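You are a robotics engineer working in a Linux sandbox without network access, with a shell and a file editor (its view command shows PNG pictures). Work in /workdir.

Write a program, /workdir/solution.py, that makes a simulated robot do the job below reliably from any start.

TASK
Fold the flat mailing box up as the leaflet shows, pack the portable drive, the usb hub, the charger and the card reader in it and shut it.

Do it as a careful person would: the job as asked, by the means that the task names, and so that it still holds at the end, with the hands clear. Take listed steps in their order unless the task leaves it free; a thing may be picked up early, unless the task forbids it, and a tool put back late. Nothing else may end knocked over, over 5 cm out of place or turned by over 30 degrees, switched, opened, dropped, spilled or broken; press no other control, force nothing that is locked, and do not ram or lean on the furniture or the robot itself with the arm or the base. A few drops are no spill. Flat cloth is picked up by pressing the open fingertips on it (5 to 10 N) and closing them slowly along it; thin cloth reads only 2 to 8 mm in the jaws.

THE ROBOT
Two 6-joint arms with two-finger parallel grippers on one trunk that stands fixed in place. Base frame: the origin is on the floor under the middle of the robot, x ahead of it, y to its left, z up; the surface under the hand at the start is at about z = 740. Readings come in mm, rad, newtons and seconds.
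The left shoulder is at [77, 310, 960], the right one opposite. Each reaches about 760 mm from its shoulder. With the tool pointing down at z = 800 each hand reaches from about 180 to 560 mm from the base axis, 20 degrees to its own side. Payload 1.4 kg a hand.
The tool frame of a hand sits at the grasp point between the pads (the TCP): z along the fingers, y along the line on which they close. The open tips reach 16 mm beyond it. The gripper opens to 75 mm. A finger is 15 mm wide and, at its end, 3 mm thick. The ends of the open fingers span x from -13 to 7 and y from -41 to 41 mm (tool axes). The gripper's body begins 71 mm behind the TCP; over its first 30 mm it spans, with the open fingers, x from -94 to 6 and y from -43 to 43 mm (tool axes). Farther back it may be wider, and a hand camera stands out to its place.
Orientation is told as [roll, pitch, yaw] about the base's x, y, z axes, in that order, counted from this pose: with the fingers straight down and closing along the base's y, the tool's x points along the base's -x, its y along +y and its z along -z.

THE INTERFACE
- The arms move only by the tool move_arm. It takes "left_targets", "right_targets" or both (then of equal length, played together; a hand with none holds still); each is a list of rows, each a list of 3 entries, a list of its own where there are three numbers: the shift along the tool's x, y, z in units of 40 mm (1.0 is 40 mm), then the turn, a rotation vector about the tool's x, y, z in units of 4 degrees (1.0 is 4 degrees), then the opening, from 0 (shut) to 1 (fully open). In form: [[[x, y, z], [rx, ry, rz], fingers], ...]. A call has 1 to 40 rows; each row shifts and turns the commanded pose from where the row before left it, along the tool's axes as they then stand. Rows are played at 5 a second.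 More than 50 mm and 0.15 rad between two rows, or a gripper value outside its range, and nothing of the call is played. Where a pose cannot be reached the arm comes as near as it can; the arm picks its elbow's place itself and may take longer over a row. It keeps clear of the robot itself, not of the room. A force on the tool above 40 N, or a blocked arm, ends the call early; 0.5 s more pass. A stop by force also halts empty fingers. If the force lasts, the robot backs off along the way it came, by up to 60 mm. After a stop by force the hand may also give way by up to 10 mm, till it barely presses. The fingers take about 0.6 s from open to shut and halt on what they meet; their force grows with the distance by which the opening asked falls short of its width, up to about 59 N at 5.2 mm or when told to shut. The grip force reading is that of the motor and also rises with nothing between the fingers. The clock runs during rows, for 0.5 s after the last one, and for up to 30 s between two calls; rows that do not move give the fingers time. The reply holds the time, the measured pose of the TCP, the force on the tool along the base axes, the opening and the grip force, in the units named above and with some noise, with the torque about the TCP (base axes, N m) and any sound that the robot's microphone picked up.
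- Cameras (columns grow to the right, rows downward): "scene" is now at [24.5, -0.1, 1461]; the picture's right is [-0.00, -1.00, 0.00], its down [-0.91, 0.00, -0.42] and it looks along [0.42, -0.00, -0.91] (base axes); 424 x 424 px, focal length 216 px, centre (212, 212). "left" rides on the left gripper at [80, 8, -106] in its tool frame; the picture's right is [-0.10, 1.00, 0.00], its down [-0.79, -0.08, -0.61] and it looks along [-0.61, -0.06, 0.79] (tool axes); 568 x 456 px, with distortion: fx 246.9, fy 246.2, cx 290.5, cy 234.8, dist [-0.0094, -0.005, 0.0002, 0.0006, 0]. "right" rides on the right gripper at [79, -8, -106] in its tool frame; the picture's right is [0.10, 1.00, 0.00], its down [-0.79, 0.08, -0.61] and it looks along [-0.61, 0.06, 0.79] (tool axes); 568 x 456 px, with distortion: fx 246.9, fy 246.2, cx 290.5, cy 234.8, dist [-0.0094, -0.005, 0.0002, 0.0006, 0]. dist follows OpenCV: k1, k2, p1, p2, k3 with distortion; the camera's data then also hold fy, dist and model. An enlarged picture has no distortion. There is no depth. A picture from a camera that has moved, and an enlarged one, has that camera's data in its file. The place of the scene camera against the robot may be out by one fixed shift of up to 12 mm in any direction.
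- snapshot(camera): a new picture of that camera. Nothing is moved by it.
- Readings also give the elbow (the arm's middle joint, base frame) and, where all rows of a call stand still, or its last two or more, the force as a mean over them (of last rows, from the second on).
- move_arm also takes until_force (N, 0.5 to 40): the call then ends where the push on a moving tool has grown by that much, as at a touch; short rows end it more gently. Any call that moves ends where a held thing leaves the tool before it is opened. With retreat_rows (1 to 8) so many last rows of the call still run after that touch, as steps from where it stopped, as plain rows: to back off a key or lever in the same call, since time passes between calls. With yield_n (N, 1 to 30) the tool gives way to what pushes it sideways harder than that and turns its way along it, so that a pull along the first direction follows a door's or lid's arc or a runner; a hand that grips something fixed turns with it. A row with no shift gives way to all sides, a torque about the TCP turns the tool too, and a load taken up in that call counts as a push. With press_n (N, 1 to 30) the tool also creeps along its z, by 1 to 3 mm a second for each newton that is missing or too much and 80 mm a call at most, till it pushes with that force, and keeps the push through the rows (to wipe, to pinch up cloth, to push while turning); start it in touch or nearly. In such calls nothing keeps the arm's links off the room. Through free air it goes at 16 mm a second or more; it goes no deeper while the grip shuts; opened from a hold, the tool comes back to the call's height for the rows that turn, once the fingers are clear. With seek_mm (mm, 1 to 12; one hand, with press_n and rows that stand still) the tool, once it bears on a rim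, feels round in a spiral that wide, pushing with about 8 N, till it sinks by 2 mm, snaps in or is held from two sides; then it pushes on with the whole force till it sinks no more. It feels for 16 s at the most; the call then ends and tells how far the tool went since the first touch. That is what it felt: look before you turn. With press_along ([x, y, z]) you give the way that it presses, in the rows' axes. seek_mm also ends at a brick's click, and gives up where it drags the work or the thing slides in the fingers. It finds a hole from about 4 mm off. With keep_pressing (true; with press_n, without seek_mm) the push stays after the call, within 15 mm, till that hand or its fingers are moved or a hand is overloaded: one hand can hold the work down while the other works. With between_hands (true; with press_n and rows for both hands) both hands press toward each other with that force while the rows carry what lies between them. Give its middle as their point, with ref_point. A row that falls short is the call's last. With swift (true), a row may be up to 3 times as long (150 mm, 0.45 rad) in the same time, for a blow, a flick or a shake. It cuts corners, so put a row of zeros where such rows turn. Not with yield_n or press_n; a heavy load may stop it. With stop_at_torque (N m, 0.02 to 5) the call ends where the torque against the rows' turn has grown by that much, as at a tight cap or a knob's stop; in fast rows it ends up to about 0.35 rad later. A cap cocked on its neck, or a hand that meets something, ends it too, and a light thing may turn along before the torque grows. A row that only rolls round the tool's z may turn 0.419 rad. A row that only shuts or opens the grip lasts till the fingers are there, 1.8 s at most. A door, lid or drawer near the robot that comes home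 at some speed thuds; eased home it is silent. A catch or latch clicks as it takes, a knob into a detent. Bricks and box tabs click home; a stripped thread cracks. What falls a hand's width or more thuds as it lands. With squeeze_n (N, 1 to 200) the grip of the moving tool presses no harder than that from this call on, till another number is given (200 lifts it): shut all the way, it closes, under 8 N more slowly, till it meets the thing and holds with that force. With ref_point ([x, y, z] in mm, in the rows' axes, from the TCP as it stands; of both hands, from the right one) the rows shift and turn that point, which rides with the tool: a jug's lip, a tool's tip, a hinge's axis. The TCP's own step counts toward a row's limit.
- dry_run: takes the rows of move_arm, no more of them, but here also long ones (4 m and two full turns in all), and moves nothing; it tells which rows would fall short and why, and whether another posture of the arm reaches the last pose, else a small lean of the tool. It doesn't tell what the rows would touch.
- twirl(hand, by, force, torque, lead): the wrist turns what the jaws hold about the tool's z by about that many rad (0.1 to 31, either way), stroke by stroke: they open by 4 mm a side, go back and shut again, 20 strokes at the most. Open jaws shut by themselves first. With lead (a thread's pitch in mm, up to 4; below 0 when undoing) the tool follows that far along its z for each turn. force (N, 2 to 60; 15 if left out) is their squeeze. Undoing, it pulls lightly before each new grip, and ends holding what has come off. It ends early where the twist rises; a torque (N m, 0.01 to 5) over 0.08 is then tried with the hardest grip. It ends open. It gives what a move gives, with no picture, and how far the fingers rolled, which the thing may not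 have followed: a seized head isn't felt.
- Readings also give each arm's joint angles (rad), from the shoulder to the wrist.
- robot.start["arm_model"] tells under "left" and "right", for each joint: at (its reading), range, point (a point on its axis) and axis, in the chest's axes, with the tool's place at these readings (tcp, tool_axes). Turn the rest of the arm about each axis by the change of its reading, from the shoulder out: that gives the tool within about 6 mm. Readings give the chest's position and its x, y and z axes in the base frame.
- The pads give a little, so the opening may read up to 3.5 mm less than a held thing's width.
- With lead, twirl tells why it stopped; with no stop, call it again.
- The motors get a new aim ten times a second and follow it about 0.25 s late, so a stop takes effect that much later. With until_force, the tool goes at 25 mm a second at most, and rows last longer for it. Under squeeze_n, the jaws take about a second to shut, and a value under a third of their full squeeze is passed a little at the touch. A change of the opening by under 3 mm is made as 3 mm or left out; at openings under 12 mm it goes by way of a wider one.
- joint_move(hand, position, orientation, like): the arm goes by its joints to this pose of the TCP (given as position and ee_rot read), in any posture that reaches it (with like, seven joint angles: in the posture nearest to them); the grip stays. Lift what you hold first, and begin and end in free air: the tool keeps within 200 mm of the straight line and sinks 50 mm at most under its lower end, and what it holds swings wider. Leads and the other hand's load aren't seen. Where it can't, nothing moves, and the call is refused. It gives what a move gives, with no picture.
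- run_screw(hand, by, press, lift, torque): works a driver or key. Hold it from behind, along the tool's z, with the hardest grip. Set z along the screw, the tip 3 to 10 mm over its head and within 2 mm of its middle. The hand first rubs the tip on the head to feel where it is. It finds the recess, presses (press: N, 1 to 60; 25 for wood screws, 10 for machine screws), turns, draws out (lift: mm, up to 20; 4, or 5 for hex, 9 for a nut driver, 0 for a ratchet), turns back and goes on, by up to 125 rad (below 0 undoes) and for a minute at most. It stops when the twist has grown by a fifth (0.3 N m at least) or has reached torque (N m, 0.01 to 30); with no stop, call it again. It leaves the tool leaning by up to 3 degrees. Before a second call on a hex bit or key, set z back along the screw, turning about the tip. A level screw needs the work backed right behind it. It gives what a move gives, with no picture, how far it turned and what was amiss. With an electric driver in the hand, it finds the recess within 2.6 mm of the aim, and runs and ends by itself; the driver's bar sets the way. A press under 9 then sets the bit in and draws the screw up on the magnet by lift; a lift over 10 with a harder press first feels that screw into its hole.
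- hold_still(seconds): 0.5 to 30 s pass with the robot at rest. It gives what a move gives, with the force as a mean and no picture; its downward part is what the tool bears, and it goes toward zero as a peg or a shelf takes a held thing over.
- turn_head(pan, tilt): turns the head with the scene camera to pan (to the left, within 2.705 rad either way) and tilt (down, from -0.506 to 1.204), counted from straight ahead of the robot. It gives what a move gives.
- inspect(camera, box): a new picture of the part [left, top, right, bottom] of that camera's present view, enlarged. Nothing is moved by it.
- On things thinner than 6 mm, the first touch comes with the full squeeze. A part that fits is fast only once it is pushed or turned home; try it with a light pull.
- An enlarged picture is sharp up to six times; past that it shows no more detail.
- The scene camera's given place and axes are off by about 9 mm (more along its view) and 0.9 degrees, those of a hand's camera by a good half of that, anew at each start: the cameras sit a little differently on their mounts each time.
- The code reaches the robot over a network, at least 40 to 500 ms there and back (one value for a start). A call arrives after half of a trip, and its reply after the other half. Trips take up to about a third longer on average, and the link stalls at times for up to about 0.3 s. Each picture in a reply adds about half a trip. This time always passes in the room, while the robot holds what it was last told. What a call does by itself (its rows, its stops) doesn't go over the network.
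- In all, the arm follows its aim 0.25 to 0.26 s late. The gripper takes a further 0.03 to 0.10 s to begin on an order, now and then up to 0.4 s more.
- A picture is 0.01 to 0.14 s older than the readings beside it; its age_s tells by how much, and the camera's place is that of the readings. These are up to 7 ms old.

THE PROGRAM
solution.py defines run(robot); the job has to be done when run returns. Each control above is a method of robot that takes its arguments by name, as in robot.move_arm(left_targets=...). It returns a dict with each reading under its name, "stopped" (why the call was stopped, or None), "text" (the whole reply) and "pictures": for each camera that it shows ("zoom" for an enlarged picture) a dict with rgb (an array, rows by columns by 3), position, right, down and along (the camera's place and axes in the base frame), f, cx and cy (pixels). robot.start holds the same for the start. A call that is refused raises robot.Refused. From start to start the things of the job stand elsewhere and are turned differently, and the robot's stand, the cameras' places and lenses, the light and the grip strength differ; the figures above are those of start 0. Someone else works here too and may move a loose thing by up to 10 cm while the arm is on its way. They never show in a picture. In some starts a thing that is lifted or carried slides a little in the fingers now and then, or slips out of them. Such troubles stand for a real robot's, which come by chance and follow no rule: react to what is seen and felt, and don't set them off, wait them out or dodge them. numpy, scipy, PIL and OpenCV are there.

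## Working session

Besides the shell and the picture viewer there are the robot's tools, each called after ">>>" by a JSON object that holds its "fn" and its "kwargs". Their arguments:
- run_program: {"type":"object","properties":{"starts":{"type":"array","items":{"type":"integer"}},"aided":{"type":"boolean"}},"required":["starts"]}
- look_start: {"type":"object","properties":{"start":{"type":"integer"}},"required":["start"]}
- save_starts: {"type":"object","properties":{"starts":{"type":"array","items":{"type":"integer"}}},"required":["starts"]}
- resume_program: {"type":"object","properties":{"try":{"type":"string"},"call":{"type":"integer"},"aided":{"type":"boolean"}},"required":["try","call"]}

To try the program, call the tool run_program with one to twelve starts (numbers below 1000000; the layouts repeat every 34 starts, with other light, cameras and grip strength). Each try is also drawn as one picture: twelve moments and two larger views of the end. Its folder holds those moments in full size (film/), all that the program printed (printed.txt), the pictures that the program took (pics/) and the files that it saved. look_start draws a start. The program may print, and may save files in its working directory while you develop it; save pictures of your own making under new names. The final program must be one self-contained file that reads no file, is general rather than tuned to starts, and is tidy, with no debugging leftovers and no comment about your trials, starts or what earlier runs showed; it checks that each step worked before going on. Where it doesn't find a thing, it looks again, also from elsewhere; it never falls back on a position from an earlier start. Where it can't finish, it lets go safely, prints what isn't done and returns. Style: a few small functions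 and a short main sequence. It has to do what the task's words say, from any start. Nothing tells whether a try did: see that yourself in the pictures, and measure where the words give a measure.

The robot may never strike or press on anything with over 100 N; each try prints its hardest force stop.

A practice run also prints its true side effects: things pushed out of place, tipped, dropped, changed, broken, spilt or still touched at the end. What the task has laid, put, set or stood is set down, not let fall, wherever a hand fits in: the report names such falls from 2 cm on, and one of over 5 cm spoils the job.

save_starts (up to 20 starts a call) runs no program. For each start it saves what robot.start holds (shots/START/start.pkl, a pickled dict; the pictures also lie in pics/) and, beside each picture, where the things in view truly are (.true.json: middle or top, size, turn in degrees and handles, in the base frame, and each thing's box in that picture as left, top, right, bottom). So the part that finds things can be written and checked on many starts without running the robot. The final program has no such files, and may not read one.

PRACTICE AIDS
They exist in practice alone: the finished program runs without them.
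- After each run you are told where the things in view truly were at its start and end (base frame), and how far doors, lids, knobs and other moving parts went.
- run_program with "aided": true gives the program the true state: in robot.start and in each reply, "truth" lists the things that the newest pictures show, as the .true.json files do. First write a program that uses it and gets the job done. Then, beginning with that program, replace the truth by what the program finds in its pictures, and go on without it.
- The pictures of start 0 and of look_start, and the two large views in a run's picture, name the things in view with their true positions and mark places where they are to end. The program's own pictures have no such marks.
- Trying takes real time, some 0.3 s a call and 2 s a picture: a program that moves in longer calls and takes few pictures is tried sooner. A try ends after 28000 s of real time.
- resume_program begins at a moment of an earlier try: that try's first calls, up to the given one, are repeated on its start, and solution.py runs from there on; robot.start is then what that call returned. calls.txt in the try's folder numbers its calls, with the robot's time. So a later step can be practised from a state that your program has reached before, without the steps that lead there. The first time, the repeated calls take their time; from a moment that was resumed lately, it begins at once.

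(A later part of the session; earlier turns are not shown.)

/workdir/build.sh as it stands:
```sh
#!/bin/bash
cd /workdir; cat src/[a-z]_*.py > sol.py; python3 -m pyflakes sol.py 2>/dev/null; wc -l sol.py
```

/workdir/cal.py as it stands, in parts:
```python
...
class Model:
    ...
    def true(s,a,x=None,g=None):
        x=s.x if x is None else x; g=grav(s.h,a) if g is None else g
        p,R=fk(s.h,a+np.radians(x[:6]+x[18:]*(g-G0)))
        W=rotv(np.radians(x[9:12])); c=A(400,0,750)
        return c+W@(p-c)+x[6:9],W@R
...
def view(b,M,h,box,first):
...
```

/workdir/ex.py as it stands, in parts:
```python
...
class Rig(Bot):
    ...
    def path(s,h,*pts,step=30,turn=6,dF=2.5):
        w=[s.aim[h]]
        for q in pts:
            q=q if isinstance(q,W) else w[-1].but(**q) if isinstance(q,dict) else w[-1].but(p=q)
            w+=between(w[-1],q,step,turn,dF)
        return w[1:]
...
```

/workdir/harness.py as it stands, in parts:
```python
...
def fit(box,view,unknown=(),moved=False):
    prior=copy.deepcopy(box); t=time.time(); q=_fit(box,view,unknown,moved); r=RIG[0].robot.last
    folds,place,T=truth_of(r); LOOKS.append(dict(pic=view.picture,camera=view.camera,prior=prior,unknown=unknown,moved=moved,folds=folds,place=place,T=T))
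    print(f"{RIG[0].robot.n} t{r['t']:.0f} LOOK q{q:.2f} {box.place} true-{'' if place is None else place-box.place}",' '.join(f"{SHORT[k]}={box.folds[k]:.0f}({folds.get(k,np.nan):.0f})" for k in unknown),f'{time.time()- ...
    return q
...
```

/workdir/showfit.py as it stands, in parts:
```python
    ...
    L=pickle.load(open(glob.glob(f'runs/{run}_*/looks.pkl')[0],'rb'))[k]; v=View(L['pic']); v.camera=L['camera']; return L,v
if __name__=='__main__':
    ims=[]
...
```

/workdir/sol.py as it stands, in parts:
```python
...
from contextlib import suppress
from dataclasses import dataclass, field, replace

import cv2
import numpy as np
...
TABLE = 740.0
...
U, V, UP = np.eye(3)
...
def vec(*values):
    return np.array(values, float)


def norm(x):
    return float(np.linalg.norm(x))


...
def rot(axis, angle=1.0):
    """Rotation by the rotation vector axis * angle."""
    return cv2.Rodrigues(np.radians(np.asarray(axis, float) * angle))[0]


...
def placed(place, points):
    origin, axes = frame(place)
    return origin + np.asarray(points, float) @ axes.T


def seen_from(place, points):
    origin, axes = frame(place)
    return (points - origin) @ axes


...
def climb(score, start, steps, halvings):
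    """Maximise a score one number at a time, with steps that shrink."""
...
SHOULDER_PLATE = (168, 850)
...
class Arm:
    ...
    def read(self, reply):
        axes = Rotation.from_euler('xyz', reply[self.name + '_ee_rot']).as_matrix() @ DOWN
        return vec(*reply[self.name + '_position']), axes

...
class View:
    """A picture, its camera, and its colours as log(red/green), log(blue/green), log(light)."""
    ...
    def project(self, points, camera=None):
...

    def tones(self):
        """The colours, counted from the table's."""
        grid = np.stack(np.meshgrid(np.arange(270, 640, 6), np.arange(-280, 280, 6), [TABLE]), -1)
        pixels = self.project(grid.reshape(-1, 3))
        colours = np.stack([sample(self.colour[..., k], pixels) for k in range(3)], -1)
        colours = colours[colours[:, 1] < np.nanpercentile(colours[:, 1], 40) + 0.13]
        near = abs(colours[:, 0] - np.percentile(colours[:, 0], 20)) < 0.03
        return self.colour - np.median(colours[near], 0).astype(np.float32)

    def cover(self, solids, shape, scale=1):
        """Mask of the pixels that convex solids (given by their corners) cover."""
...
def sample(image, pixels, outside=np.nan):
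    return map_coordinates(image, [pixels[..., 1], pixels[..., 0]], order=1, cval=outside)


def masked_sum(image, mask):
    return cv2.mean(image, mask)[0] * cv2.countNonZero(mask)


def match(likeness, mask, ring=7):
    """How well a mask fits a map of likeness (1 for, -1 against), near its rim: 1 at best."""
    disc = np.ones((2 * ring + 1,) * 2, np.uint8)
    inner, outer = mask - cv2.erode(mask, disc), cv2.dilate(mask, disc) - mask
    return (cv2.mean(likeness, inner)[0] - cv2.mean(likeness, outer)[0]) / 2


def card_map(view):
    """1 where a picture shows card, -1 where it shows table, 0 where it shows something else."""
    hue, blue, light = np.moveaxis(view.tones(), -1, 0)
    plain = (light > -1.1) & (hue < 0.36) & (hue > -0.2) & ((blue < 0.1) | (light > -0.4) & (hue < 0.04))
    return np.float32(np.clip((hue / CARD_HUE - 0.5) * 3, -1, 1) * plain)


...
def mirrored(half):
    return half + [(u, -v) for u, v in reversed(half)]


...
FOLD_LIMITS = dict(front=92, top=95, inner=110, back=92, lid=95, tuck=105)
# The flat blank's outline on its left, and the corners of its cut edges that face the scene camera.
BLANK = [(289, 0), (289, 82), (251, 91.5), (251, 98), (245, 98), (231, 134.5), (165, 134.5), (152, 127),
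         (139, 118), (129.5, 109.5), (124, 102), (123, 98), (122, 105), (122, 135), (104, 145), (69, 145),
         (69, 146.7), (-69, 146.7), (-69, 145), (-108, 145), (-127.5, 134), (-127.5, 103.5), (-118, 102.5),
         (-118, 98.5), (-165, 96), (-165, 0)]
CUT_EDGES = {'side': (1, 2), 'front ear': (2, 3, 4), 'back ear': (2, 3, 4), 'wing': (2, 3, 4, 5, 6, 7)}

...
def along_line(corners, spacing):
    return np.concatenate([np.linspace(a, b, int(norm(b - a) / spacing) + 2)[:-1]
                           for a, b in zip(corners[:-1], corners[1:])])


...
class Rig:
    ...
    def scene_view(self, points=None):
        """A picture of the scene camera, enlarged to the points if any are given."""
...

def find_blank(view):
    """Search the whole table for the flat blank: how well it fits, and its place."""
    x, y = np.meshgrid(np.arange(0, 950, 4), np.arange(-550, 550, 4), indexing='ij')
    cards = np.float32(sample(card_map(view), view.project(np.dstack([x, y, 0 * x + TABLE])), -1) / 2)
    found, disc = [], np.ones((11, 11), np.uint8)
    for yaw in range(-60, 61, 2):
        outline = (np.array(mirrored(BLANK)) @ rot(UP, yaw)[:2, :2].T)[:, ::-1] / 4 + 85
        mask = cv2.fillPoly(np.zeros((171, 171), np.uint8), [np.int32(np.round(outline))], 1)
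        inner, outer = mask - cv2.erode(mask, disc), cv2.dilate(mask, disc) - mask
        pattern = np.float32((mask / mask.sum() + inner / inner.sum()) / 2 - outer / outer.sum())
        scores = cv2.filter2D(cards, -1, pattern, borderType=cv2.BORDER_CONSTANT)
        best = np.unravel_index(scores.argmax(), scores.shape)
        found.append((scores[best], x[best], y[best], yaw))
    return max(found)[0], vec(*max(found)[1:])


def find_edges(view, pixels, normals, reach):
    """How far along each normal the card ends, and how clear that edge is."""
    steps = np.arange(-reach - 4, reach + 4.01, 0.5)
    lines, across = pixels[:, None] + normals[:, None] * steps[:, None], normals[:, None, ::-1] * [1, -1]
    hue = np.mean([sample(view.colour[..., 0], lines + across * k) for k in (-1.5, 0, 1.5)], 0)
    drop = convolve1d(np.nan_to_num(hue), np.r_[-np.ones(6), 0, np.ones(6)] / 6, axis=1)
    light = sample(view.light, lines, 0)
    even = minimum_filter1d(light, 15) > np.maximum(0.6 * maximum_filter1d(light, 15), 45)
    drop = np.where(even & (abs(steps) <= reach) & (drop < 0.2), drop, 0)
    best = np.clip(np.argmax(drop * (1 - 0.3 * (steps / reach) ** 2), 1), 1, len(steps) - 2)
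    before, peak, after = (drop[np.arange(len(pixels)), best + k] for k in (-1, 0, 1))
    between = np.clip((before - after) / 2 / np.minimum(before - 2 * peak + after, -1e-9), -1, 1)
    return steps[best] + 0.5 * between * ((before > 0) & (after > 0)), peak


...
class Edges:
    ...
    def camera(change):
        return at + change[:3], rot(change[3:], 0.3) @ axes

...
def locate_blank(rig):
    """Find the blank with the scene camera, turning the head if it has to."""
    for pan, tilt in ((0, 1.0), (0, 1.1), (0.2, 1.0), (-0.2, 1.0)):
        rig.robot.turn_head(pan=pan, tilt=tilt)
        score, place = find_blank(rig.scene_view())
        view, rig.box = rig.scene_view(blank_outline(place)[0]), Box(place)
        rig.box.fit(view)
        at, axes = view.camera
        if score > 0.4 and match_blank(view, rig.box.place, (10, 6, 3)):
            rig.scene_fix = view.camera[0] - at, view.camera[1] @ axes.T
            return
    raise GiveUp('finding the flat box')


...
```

```bash
cd /workdir; python3 - <<'E'
import re
s=open('src/c_see.py').read()
s=s.replace('''def card_map(view):''','''CELL = 4
GRID = np.stack(np.meshgrid(np.arange(0, 950, CELL), np.arange(-550, 550, CELL), [TABLE], indexing='ij'), -1)[:, :, 0]


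def from_above(view, image, height=0, outside=-1):
    """An image of a view, laid out on the grid of the table."""
    return np.float32(sample(image, view.project(GRID + height * UP), outside))


def grid_mask(outline, origin=GRID[0, 0], shape=GRID.shape[:2]):
    corners = np.round((outline[:, :2] - origin[:2])[:, ::-1] / CELL * 16)
    return cv2.fillPoly(np.zeros(shape, np.uint8), [np.int32(corners)], 1, shift=4)


def stamp(outline, yaw):
    """Mask of a turned outline, with its origin in the middle."""
    half = int(np.linalg.norm(outline, axis=1).max() / CELL) + 7
    return grid_mask(outline @ rot(UP, yaw)[:2, :2].T, -CELL * vec(half, half), (2 * half + 1,) * 2)


def search_table(likeness, outline, yaws):
    """The place on the grid where an outline fits a map of likeness best, and how well it fits."""
    found, disc = [], np.ones((9, 9), np.uint8)
    for yaw in yaws:
        mask = stamp(outline, yaw)
        inner, outer = mask - cv2.erode(mask, disc), cv2.dilate(mask, disc) - mask
        pattern = np.float32((mask / mask.sum() + inner / inner.sum()) / 4 - outer / outer.sum() / 2)
        scores = cv2.filter2D(likeness, -1, pattern, borderType=cv2.BORDER_REPLICATE)
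        best = np.unravel_index(scores.argmax(), scores.shape)
        found.append((scores[best], *GRID[best][:2], yaw))
    return vec(*max(found)[1:]), max(found)[0]


def card_map(view):''')
s=s.replace('''# The flat blank's outline on its left, and the corners of its cut edges that face the scene camera.
''','''# The left half of the flat blank's outline.
''')
s=s.replace('''CUT_EDGES = {''','''# Corners of the cut edges that show as dark lines on a panel that stands.
CUT_EDGES = {''')
s=s.rstrip('\n')+'''


# ------------------------------------------------------------------------------------ the devices

def rectangle(length, width):
    return np.array(mirrored([(length / 2, width / 2), (-length / 2, width / 2)]))


def plate_mask(view):
    """The pixels that the robot's own shoulder plate hides."""
    x, z = SHOULDER_PLATE[0] + 8, SHOULDER_PLATE[1]
    return view.cover([np.array(list(itertools.product((x - 40, x), (-330, 330), [z])))], view.light.shape)


@dataclass(frozen=True)
class Device:
    """A thing to pack: its size, its colour against the table's, and its place in the box."""
    name: str
    length: float
    width: float
    height: float
    tone: tuple
    slot: tuple

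    def outline(self, longer=0, wider=0):
        return rectangle(self.length + longer, self.width + wider)

    def solid(self, place):
        return placed(place, [(*corner, z) for z in (0, self.height) for corner in self.outline()])

    def points(self, place):
        top = self.solid(place)[4:]
        return along_line(np.r_[top, top[:1]], 5)

    def likeness(self, view):
        """1 where a picture has the device's colour, -1 where it has not, 0 where the robot is in the way."""
        tones, tone = view.tones * vec(1, 1, 0.5), self.tone * vec(1, 1, 0.5)
        share = tones @ tone / (tone @ tone)
        astray = np.linalg.norm(tones - share[..., None] * tone, axis=-1) / norm(tone)
        likeness = np.clip(4 * (share - 0.5), -1, 1) - np.clip(8 * (astray - 0.2), 0, 2)
        return np.float32(np.maximum(likeness, -1) * (1 - plate_mask(view)))

    def find(self, view, near=None):
        """Its place in a picture, searched for all over unless it is known nearly, and how well it fits."""
        likeness = self.likeness(view)
        if near is None:
            near = search_table(from_above(view, likeness, self.height), self.outline(), range(0, 180, 15))[0]
        likeness = cv2.resize(likeness, None, fx=2, fy=2)

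        def mask(place):
            return view.cover([self.solid(place)], likeness.shape, 2)

        place = climb(lambda place: masked_sum(likeness, mask(place)), near, (4, 4, 6), 3)[0]
        return place, match(likeness, mask(place))


DEVICES = (Device('portable drive', 84, 54, 17, (-0.08, 0.21, -0.96), (6, 57, 0)),
           Device('usb hub', 86, 32, 18, (0.82, 0.17, -0.45), (6, 1, 0)),
           Device('charger', 52, 40, 20, (-0.87, 0.19, -0.45), (30, -55, 90)),
           Device('card reader', 66, 40, 16, (0.52, -0.6, -0.3), (-25, -57, 90)))


'''
s=s.replace('''    def tones(self):''','''    @cached_property
    def tones(self):''').replace('view.tones()','view.tones')
open('src/c_see.py','w').write(s)
s=open('src/a_base.py').read()
s=s.replace('from dataclasses import dataclass, field, replace\n','from dataclasses import dataclass, field, replace\nfrom functools import cached_property\n')
open('src/a_base.py','w').write(s)
s=open('src/e_calibrate.py').read()
a=s.index('def find_blank'); b=s.index('def find_edges')
s=s[:a]+s[b:]
s=s.replace('''        score, place = find_blank(rig.scene_view())
''','''        view = rig.scene_view()
        place, score = search_table(from_above(view, card_map(view)), np.array(mirrored(BLANK)), range(-60, 61, 2))
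''')
open('src/e_calibrate.py','w').write(s)
E
./build.sh; cat > evalitems.py <<'E'
import pickle,glob,time,sys,numpy as np,cv2
from sol import *
np.set_printoptions(precision=2,suppress=True,linewidth=200)
def load(n):
    pic,cam,place,(folds,tp,T)=pickle.load(open(f'runs/075_start{n}/over.pkl','rb')); v=View(pic); v.camera=cam
    return v,place,tp,T
NS=[1,2,3,4,7,9,10,12,14,15,17,18]
if __name__=='__main__':
  ims=[]
  for n in NS:
    v,place,tp,T=load(n); t=time.time(); out=[]
    bp,bs=search_table(from_above(v,card_map(v)),np.array(mirrored(BLANK)),range(-60,61,2))
    for d in DEVICES:
        p,q=d.find(v); t_=T[d.name]; true=vec(*t_['centre'][:2],t_['yaw']+90)
        e=seen_from(place,vec(*p[:2],TABLE))[:2]-seen_from(tp,vec(*true[:2],TABLE))[:2]
        m=v.cover([d.solid(p)],v.light.shape); m=cv2.erode(m,np.ones((5,5)))>0
        out.append(f"{q:.2f} {e[0]:.0f},{e[1]:.0f},{(p[2]-place[2]-true[2]+tp[2]+90)%180-90:.0f} {np.median(v.tones[m],0)}")
    print(n,f'{bs:.2f}',' | '.join(out),f'{time.time()-t:.1f}')
    h,b,l=[from_above(v,v.tones[...,k],0,-3) for k in range(3)]
    ims.append(np.dstack([np.clip(128+l*250,0,255),np.clip(128+b*600,0,255),np.clip(128+h*1000,0,255)]).astype(np.uint8)[::-1,::-1][40:200,20:255])
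  for k,name in enumerate('abc'):
    cv2.imwrite(f'tmp/{name}.png',cv2.resize(np.vstack([np.hstack(ims[i:i+4]) for i in range(0,12,4)])[...,k],None,fx=1.6,fy=1.6))
E
python3 evalitems.py; python3 -c "
import cv2,numpy as np
cv2.imwrite('tmp/a.png',np.vstack([cv2.imread('tmp/a.png'),cv2.imread('tmp/b.png')]))"
```

```text
1448 sol.py
1 0.84 0.65 -1,-2,-1 [-0.09  0.22 -0.86] | 0.62 0,1,0 [ 0.82  0.15 -0.41] | 0.62 2,-1,-4 [-0.84  0.19 -0.4 ] | 0.63 3,0,2 [ 0.5  -0.54 -0.26] 1.8
2 0.88 0.64 -2,-0,-0 [-0.07  0.22 -0.91] | 0.50 2,1,9 [ 0.83  0.14 -0.53] | 0.48 8,-0,7 [-0.75  0.18 -0.48] | 0.57 4,-3,5 [ 0.48 -0.46 -0.3 ] 1.5
3 0.81 0.64 -0,-1,-0 [-0.1   0.23 -0.85] | 0.51 4,-1,4 [ 0.87  0.14 -0.5 ] | 0.69 2,0,4 [-0.84  0.2  -0.33] | 0.54 2,-2,-7 [ 0.49 -0.51 -0.24] 2.3
4 0.83 0.62 4,1,-2 [-0.08  0.21 -0.98] | 0.65 4,1,-4 [ 0.88  0.15 -0.51] | 0.69 -0,0,3 [-0.89  0.2  -0.44] | 0.71 -0,-1,2 [ 0.5  -0.55 -0.25] 2.2
7 0.88 0.61 2,-1,3 [-0.07  0.19 -0.92] | 0.55 2,-2,-6 [ 0.86  0.11 -0.53] | 0.51 5,0,11 [-0.82  0.17 -0.43] | 0.68 4,-1,-0 [ 0.48 -0.53 -0.26] 1.6
9 0.89 0.62 5,0,-0 [-0.08  0.22 -0.92] | 0.72 4,1,1 [ 0.83  0.14 -0.58] | 0.63 2,-0,-2 [-0.84  0.2  -0.43] | 0.65 3,-1,-2 [ 0.49 -0.5  -0.22] 1.6
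10 0.81 0.66 2,-1,2 [-0.08  0.22 -0.96] | 0.14 -188,-370,1 [-0.   -0.01 -0.38] | 0.37 -4,-0,4 [-0.81  0.19 -0.6 ] | 0.67 2,-2,-3 [ 0.5  -0.54 -0.27] 1.6
12 0.83 0.66 0,1,-3 [-0.09  0.23 -0.87] | 0.68 2,0,1 [ 0.76  0.16 -0.43] | 0.63 4,-4,-2 [-0.85  0.2  -0.39] | 0.58 6,-1,8 [ 0.5  -0.51 -0.28] 1.5
14 0.80 0.67 1,-0,-4 [-0.09  0.22 -0.94] | 0.49 4,2,9 [ 0.84  0.14 -0.55] | 0.54 3,-1,5 [-0.81  0.19 -0.41] | 0.55 4,0,4 [ 0.51 -0.54 -0.28] 1.5
15 0.74 0.61 -0,-2,-0 [-0.09  0.23 -0.91] | 0.62 0,2,2 [ 0.89  0.14 -0.42] | 0.73 3,-0,-5 [-0.92  0.21 -0.41] | 0.67 4,1,-1 [ 0.53 -0.62 -0.22] 1.5
17 0.88 0.60 4,-2,0 [-0.07  0.2  -0.95] | 0.58 8,1,-1 [ 0.82  0.13 -0.51] | 0.61 4,-0,8 [-0.79  0.19 -0.41] | 0.62 -0,0,-0 [ 0.48 -0.43 -0.27] 2.2
18 0.86 0.61 2,-1,1 [-0.1   0.22 -0.92] | 0.72 6,0,1 [ 0.82  0.15 -0.5 ] | 0.70 1,0,5 [-0.88  0.2  -0.36] | 0.66 1,-0,-3 [ 0.49 -0.51 -0.28] 1.3
```

View /workdir/tmp/a.png

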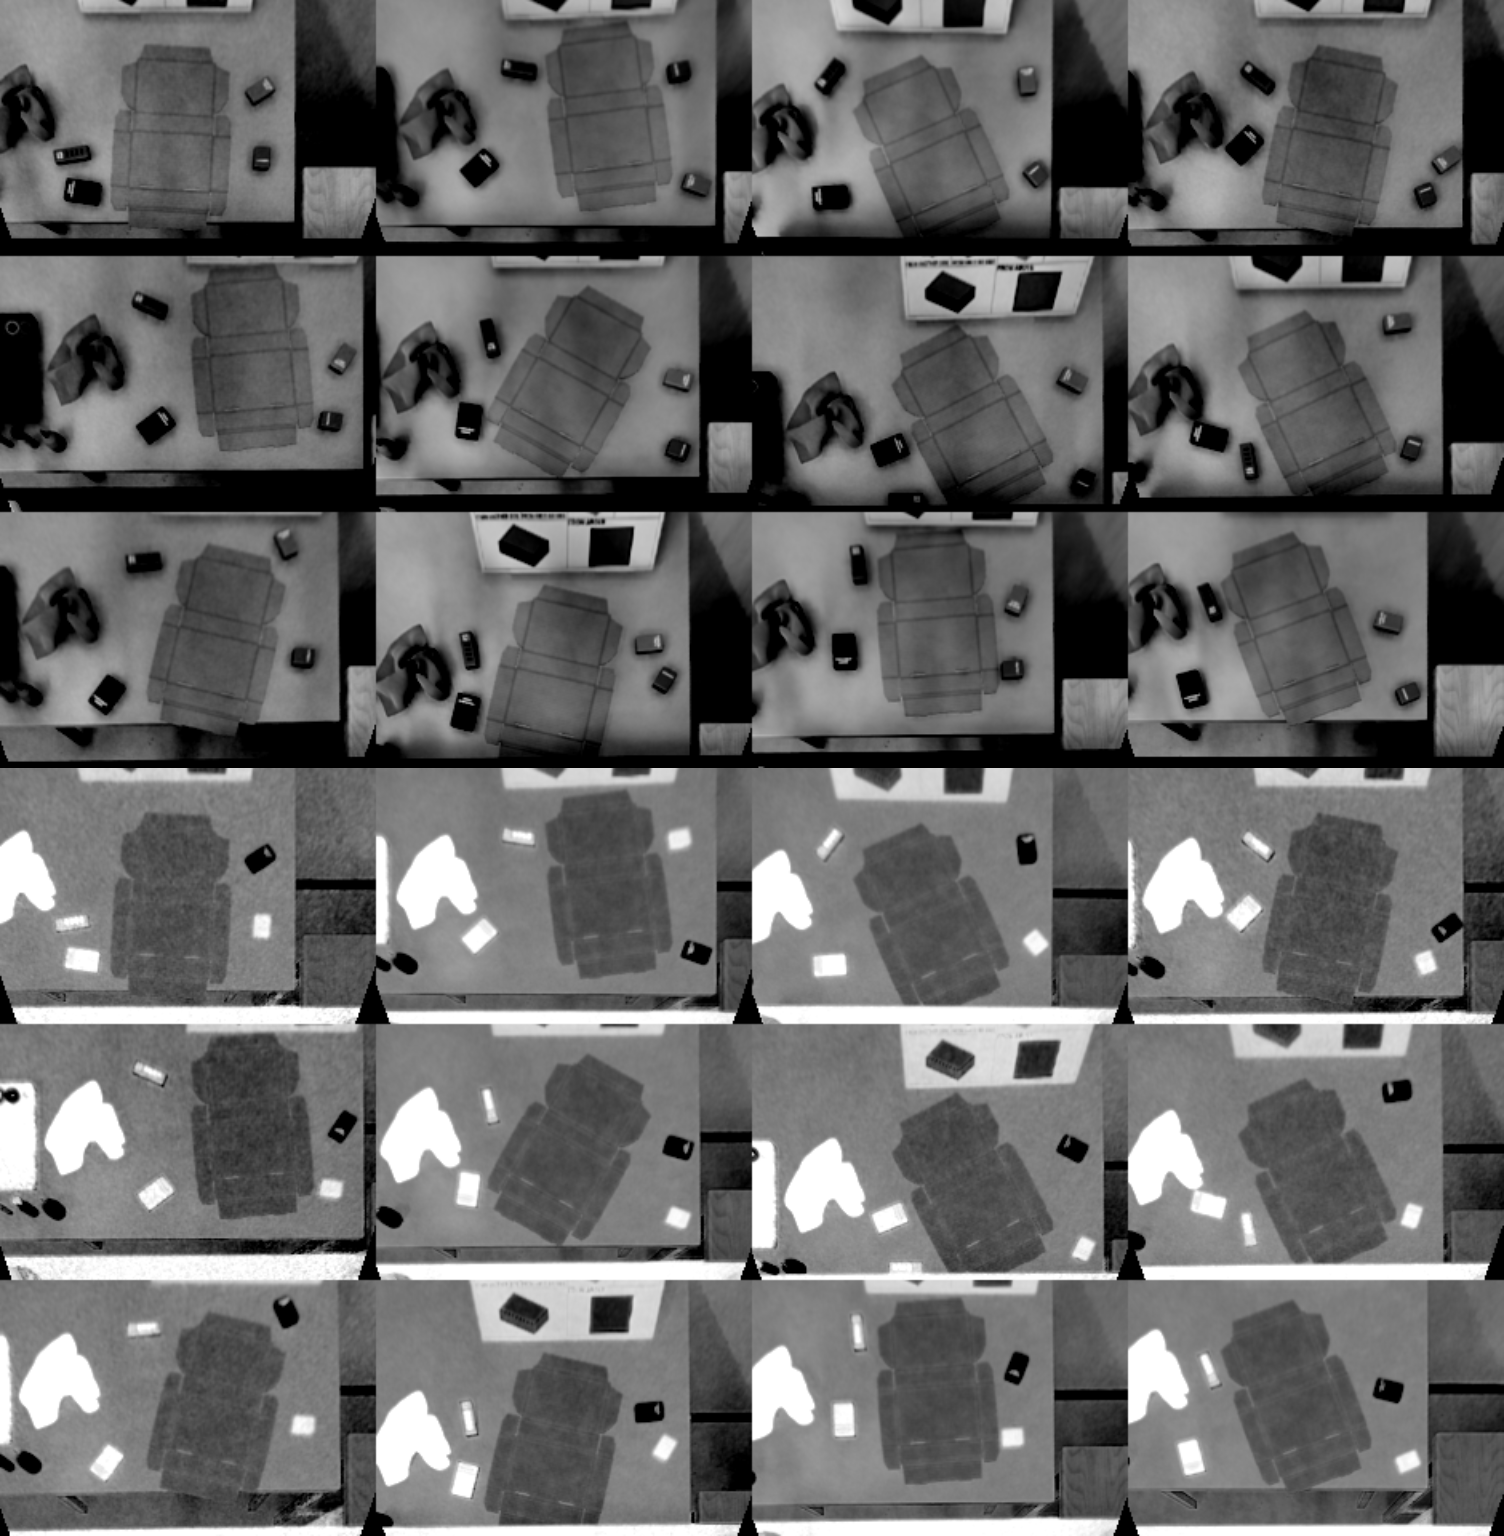

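```bash
cd /workdir; python3 - <<'E'
s=open('src/c_see.py').read()
s=s.replace('''        tones, tone = view.tones * vec(1, 1, 0.5), self.tone * vec(1, 1, 0.5)
        share = tones @ tone / (tone @ tone)
        astray = np.linalg.norm(tones - share[..., None] * tone, axis=-1) / norm(tone)
        likeness = np.clip(4 * (share - 0.5), -1, 1) - np.clip(8 * (astray - 0.2), 0, 2)
''','''        tones, tone = view.tones[..., :len(self.tone)], vec(*self.tone)
        share = tones @ tone / (tone @ tone)
        astray = np.linalg.norm(tones - share[..., None] * tone, axis=-1) / norm(tone)
        likeness = np.clip(6 * (share - 0.45), -1, 1) - np.clip(10 * (astray / np.maximum(share, 1) - 0.18), 0, 2)
''')
s=s.replace("(-0.08, 0.21, -0.96)","(-0.08, 0.21, -0.92)").replace("(0.82, 0.17, -0.45)","(0.83, 0.14)").replace("(-0.87, 0.19, -0.45)","(-0.84, 0.2)").replace("(0.52, -0.6, -0.3)","(0.49, -0.53)")
s=s.replace("return place, match(likeness, mask(place))","return place, match(likeness, mask(place), 10)")
open('src/c_see.py','w').write(s)
s=open('evalitems.py').read()
s=s.replace(" {np.median(v.tones[m],0)}","")
s=s.replace("ims.append(np.dstack([np.clip(128+l*250,0,255),np.clip(128+b*600,0,255),np.clip(128+h*1000,0,255)]).astype(np.uint8)[::-1,::-1][40:200,20:255])",
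"ims.append(np.dstack([np.clip(128+120*from_above(v,np.maximum(DEVICES[k].likeness(v),DEVICES[k+2].likeness(v))),0,255) for k in (0,1,1)]).astype(np.uint8)[::-1,::-1][40:200,0:255])")
open('evalitems.py','w').write(s)
E
./build.sh; python3 evalitems.py;  python3 -c "
import cv2,numpy as np
cv2.imwrite('tmp/a.png',cv2.resize(np.vstack([cv2.imread('tmp/a.png'),cv2.imread('tmp/b.png')]),None,fx=0.75,fy=0.75,interpolation=cv2.INTER_AREA))"
```

```text
1448 sol.py
1 0.84 0.78 -1,-2,0 | 0.76 0,1,0 | 0.74 2,-1,-4 | 0.73 3,0,2 1.3
2 0.88 0.77 -2,-1,-0 | 0.69 2,1,6 | 0.63 3,1,10 | 0.72 4,-3,5 1.3
3 0.81 0.76 -0,-1,-0 | 0.71 4,-1,4 | 0.76 2,0,4 | 0.66 2,-2,-4 1.3
4 0.83 0.77 3,0,1 | 0.76 4,1,-4 | 0.77 2,1,-1 | 0.79 -0,-1,-2 1.3
7 0.88 0.78 2,-0,-0 | 0.70 2,0,-0 | 0.67 5,-0,5 | 0.77 4,-1,-0 1.3
9 0.89 0.81 5,0,-0 | 0.80 4,1,1 | 0.74 2,-0,-2 | 0.74 3,-1,-2 1.3
10 0.81 0.83 0,-1,0 | 0.20 -188,-370,1 | 0.51 -3,2,6 | 0.77 1,-1,-3 1.3
12 0.83 0.76 0,-0,-2 | 0.80 2,0,1 | 0.74 4,-2,-3 | 0.69 4,0,-2 1.3
14 0.80 0.78 1,-0,0 | 0.69 2,1,2 | 0.66 2,-2,10 | 0.65 4,0,4 1.4
15 0.74 0.78 -1,-2,0 | 0.78 0,2,2 | 0.81 3,-0,-5 | 0.75 4,1,-1 1.5
17 0.88 0.81 2,-2,0 | 0.72 4,1,1 | 0.71 2,-0,-4 | 0.75 0,0,1 1.5
18 0.86 0.80 4,-1,1 | 0.81 5,1,1 | 0.78 3,-1,7 | 0.75 2,-1,-2 1.2
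```

View /workdir/tmp/a.png

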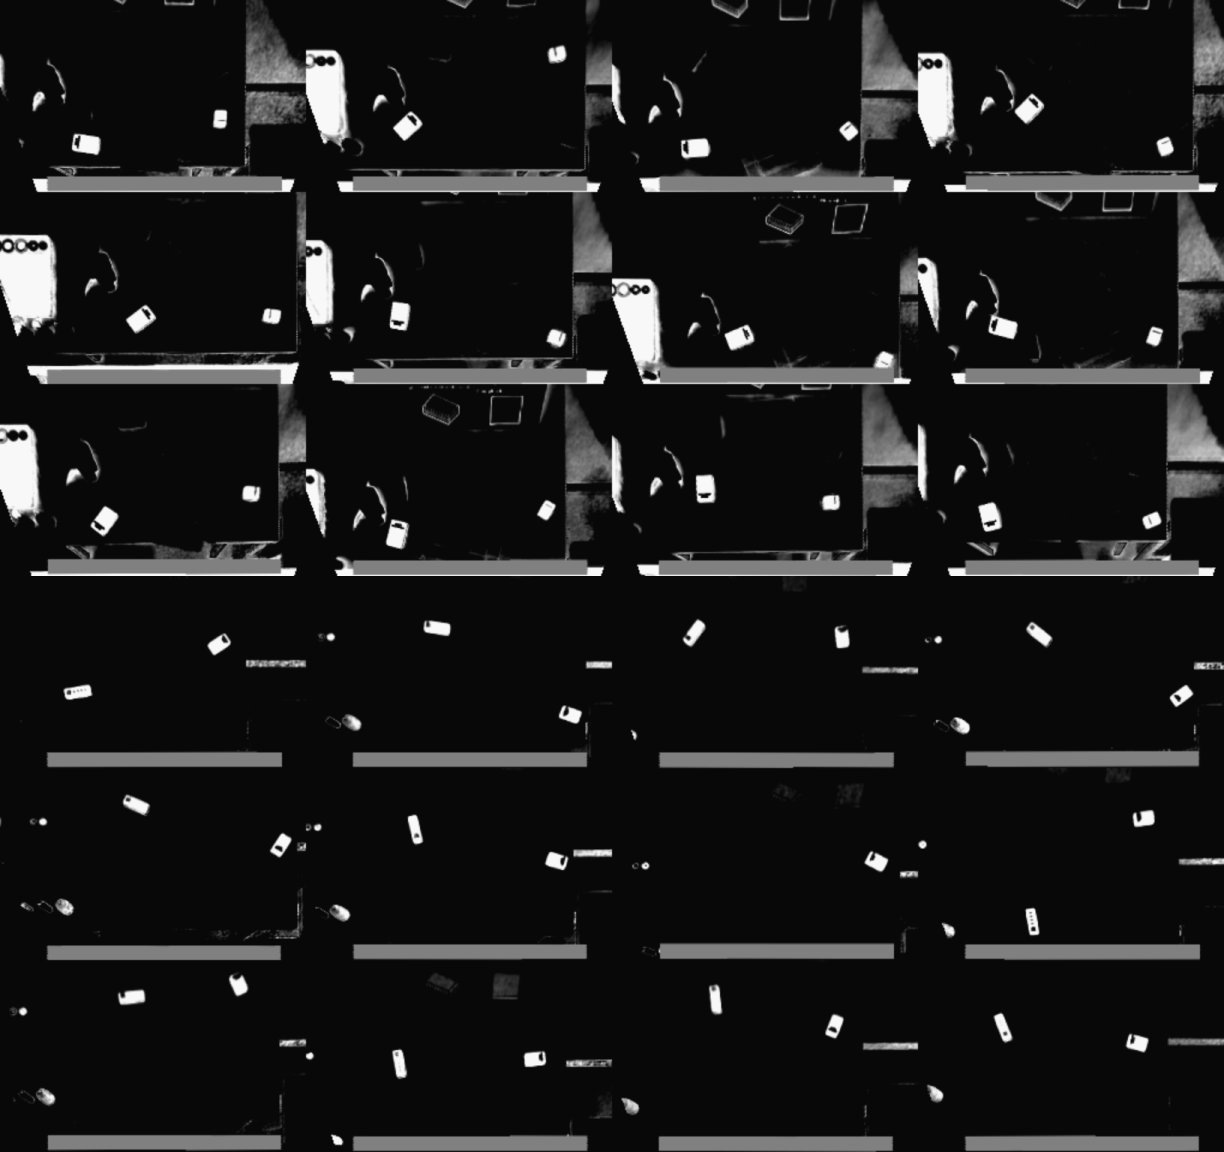

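```bash
cd /workdir; python3 - <<'E'
s=open('src/c_see.py').read()
a=s.index('def plate_mask'); b=s.index('@dataclass(frozen=True)')
s=s[:a]+s[b:]
s=s.replace("return np.float32(np.maximum(likeness, -1) * (1 - plate_mask(view)))","return np.float32(np.maximum(likeness, -1))").replace(", -1 where it has not, 0 where the robot is in the way."," and -1 where it has not.")
open('src/c_see.py','w').write(s)
E
./build.sh; cat > tmp/t.py <<'E'
import sys; sys.path.insert(0,'/workdir')
from evalitems import *
for n in NS:
    v,place,tp,T=load(n); out=[]
    for d in DEVICES:
        p,q=d.find(v); keep=v.tones.copy()
        m=cv2.dilate(v.cover([d.solid(p)],v.light.shape),np.ones((9,9)))>0
        v.tones[m]=0; p2,q2=d.find(v); v.tones[...]=keep
        out.append(f'{q:.2f} vs {q2:.2f}@{p2[0]:.0f},{p2[1]:.0f}')
        if d.name=='card reader':
            m=cv2.erode(v.cover([d.solid(p2)],v.light.shape),np.ones((7,7)))>0; out.append(str(np.median(v.tones[m],0)))
        if n==10 and d.name=='usb hub': print(p,T[d.name]['centre'],place-tp)
    print(n,' | '.join(out))
E
python3 tmp/t.py
```

```text
1442 sol.py
1 0.78 vs 0.00@34,324 | 0.76 vs 0.00@541,-216 | 0.74 vs 0.00@108,330 | 0.73 vs 0.18@494,-424 | [ 0.14 -0.34 -1.62]
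2 0.77 vs 0.00@32,332 | 0.69 vs 0.10@570,466 | 0.63 vs 0.17@584,530 | 0.72 vs 0.36@296,386 | [ 0.69 -0.47 -0.73]
3 0.76 vs 0.00@112,-362 | 0.71 vs 0.50@537,616 | 0.76 vs 0.00@0,-550 | 0.66 vs 0.16@472,-434 | [ 0.13 -0.38 -1.74]
4 0.77 vs 0.02@112,361 | 0.76 vs 0.09@552,482 | 0.77 vs 0.16@574,544 | 0.79 vs 0.48@288,400 | [ 0.7  -0.52 -0.67]
7 0.78 vs 0.09@164,-379 | 0.70 vs 0.09@600,390 | 0.67 vs 0.12@596,470 | 0.77 vs 0.43@322,325 | [ 0.67 -0.46 -0.5 ]
9 0.81 vs 0.17@432,502 | 0.80 vs 0.08@560,510 | 0.74 vs 0.10@584,564 | 0.74 vs 0.45@301,424 | [ 0.7  -0.48 -0.64]
[179.5  82.   87. ] [197.0, 65.0, 749.0] [-19.25  16.75   0.45]
10 0.83 vs 0.03@108,383 | 0.68 vs 0.09@439,450 | 0.72 vs 0.17@466,501 | 0.77 vs 0.36@180,360 | [ 0.71 -0.52 -1.04]
12 0.76 vs 0.58@467,510 | 0.80 vs 0.00@504,602 | 0.74 vs 0.00@0,-550 | 0.69 vs 0.60@244,464 | [ 0.73 -0.53 -0.83]
14 0.78 vs 0.00@16,329 | 0.69 vs 0.13@584,446 | 0.66 vs 0.20@606,536 | 0.65 vs 0.38@328,388 | [ 0.69 -0.47 -0.56]
15 0.78 vs 0.50@405,513 | 0.78 vs 0.00@440,602 | 0.81 vs 0.00@0,-550 | 0.75 vs 0.64@188,468 | [ 0.81 -0.76 -1.15]
17 0.81 vs 0.00@22,-334 | 0.72 vs 0.00@576,658 | 0.71 vs 0.00@0,-550 | 0.75 vs 0.57@302,498 | [ 0.68 -0.44 -0.44]
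18 0.80 vs 0.01@24,339 | 0.81 vs 0.08@612,547 | 0.78 vs 0.00@0,-550 | 0.75 vs 0.65@342,501 | [ 0.69 -0.47 -0.57]
```

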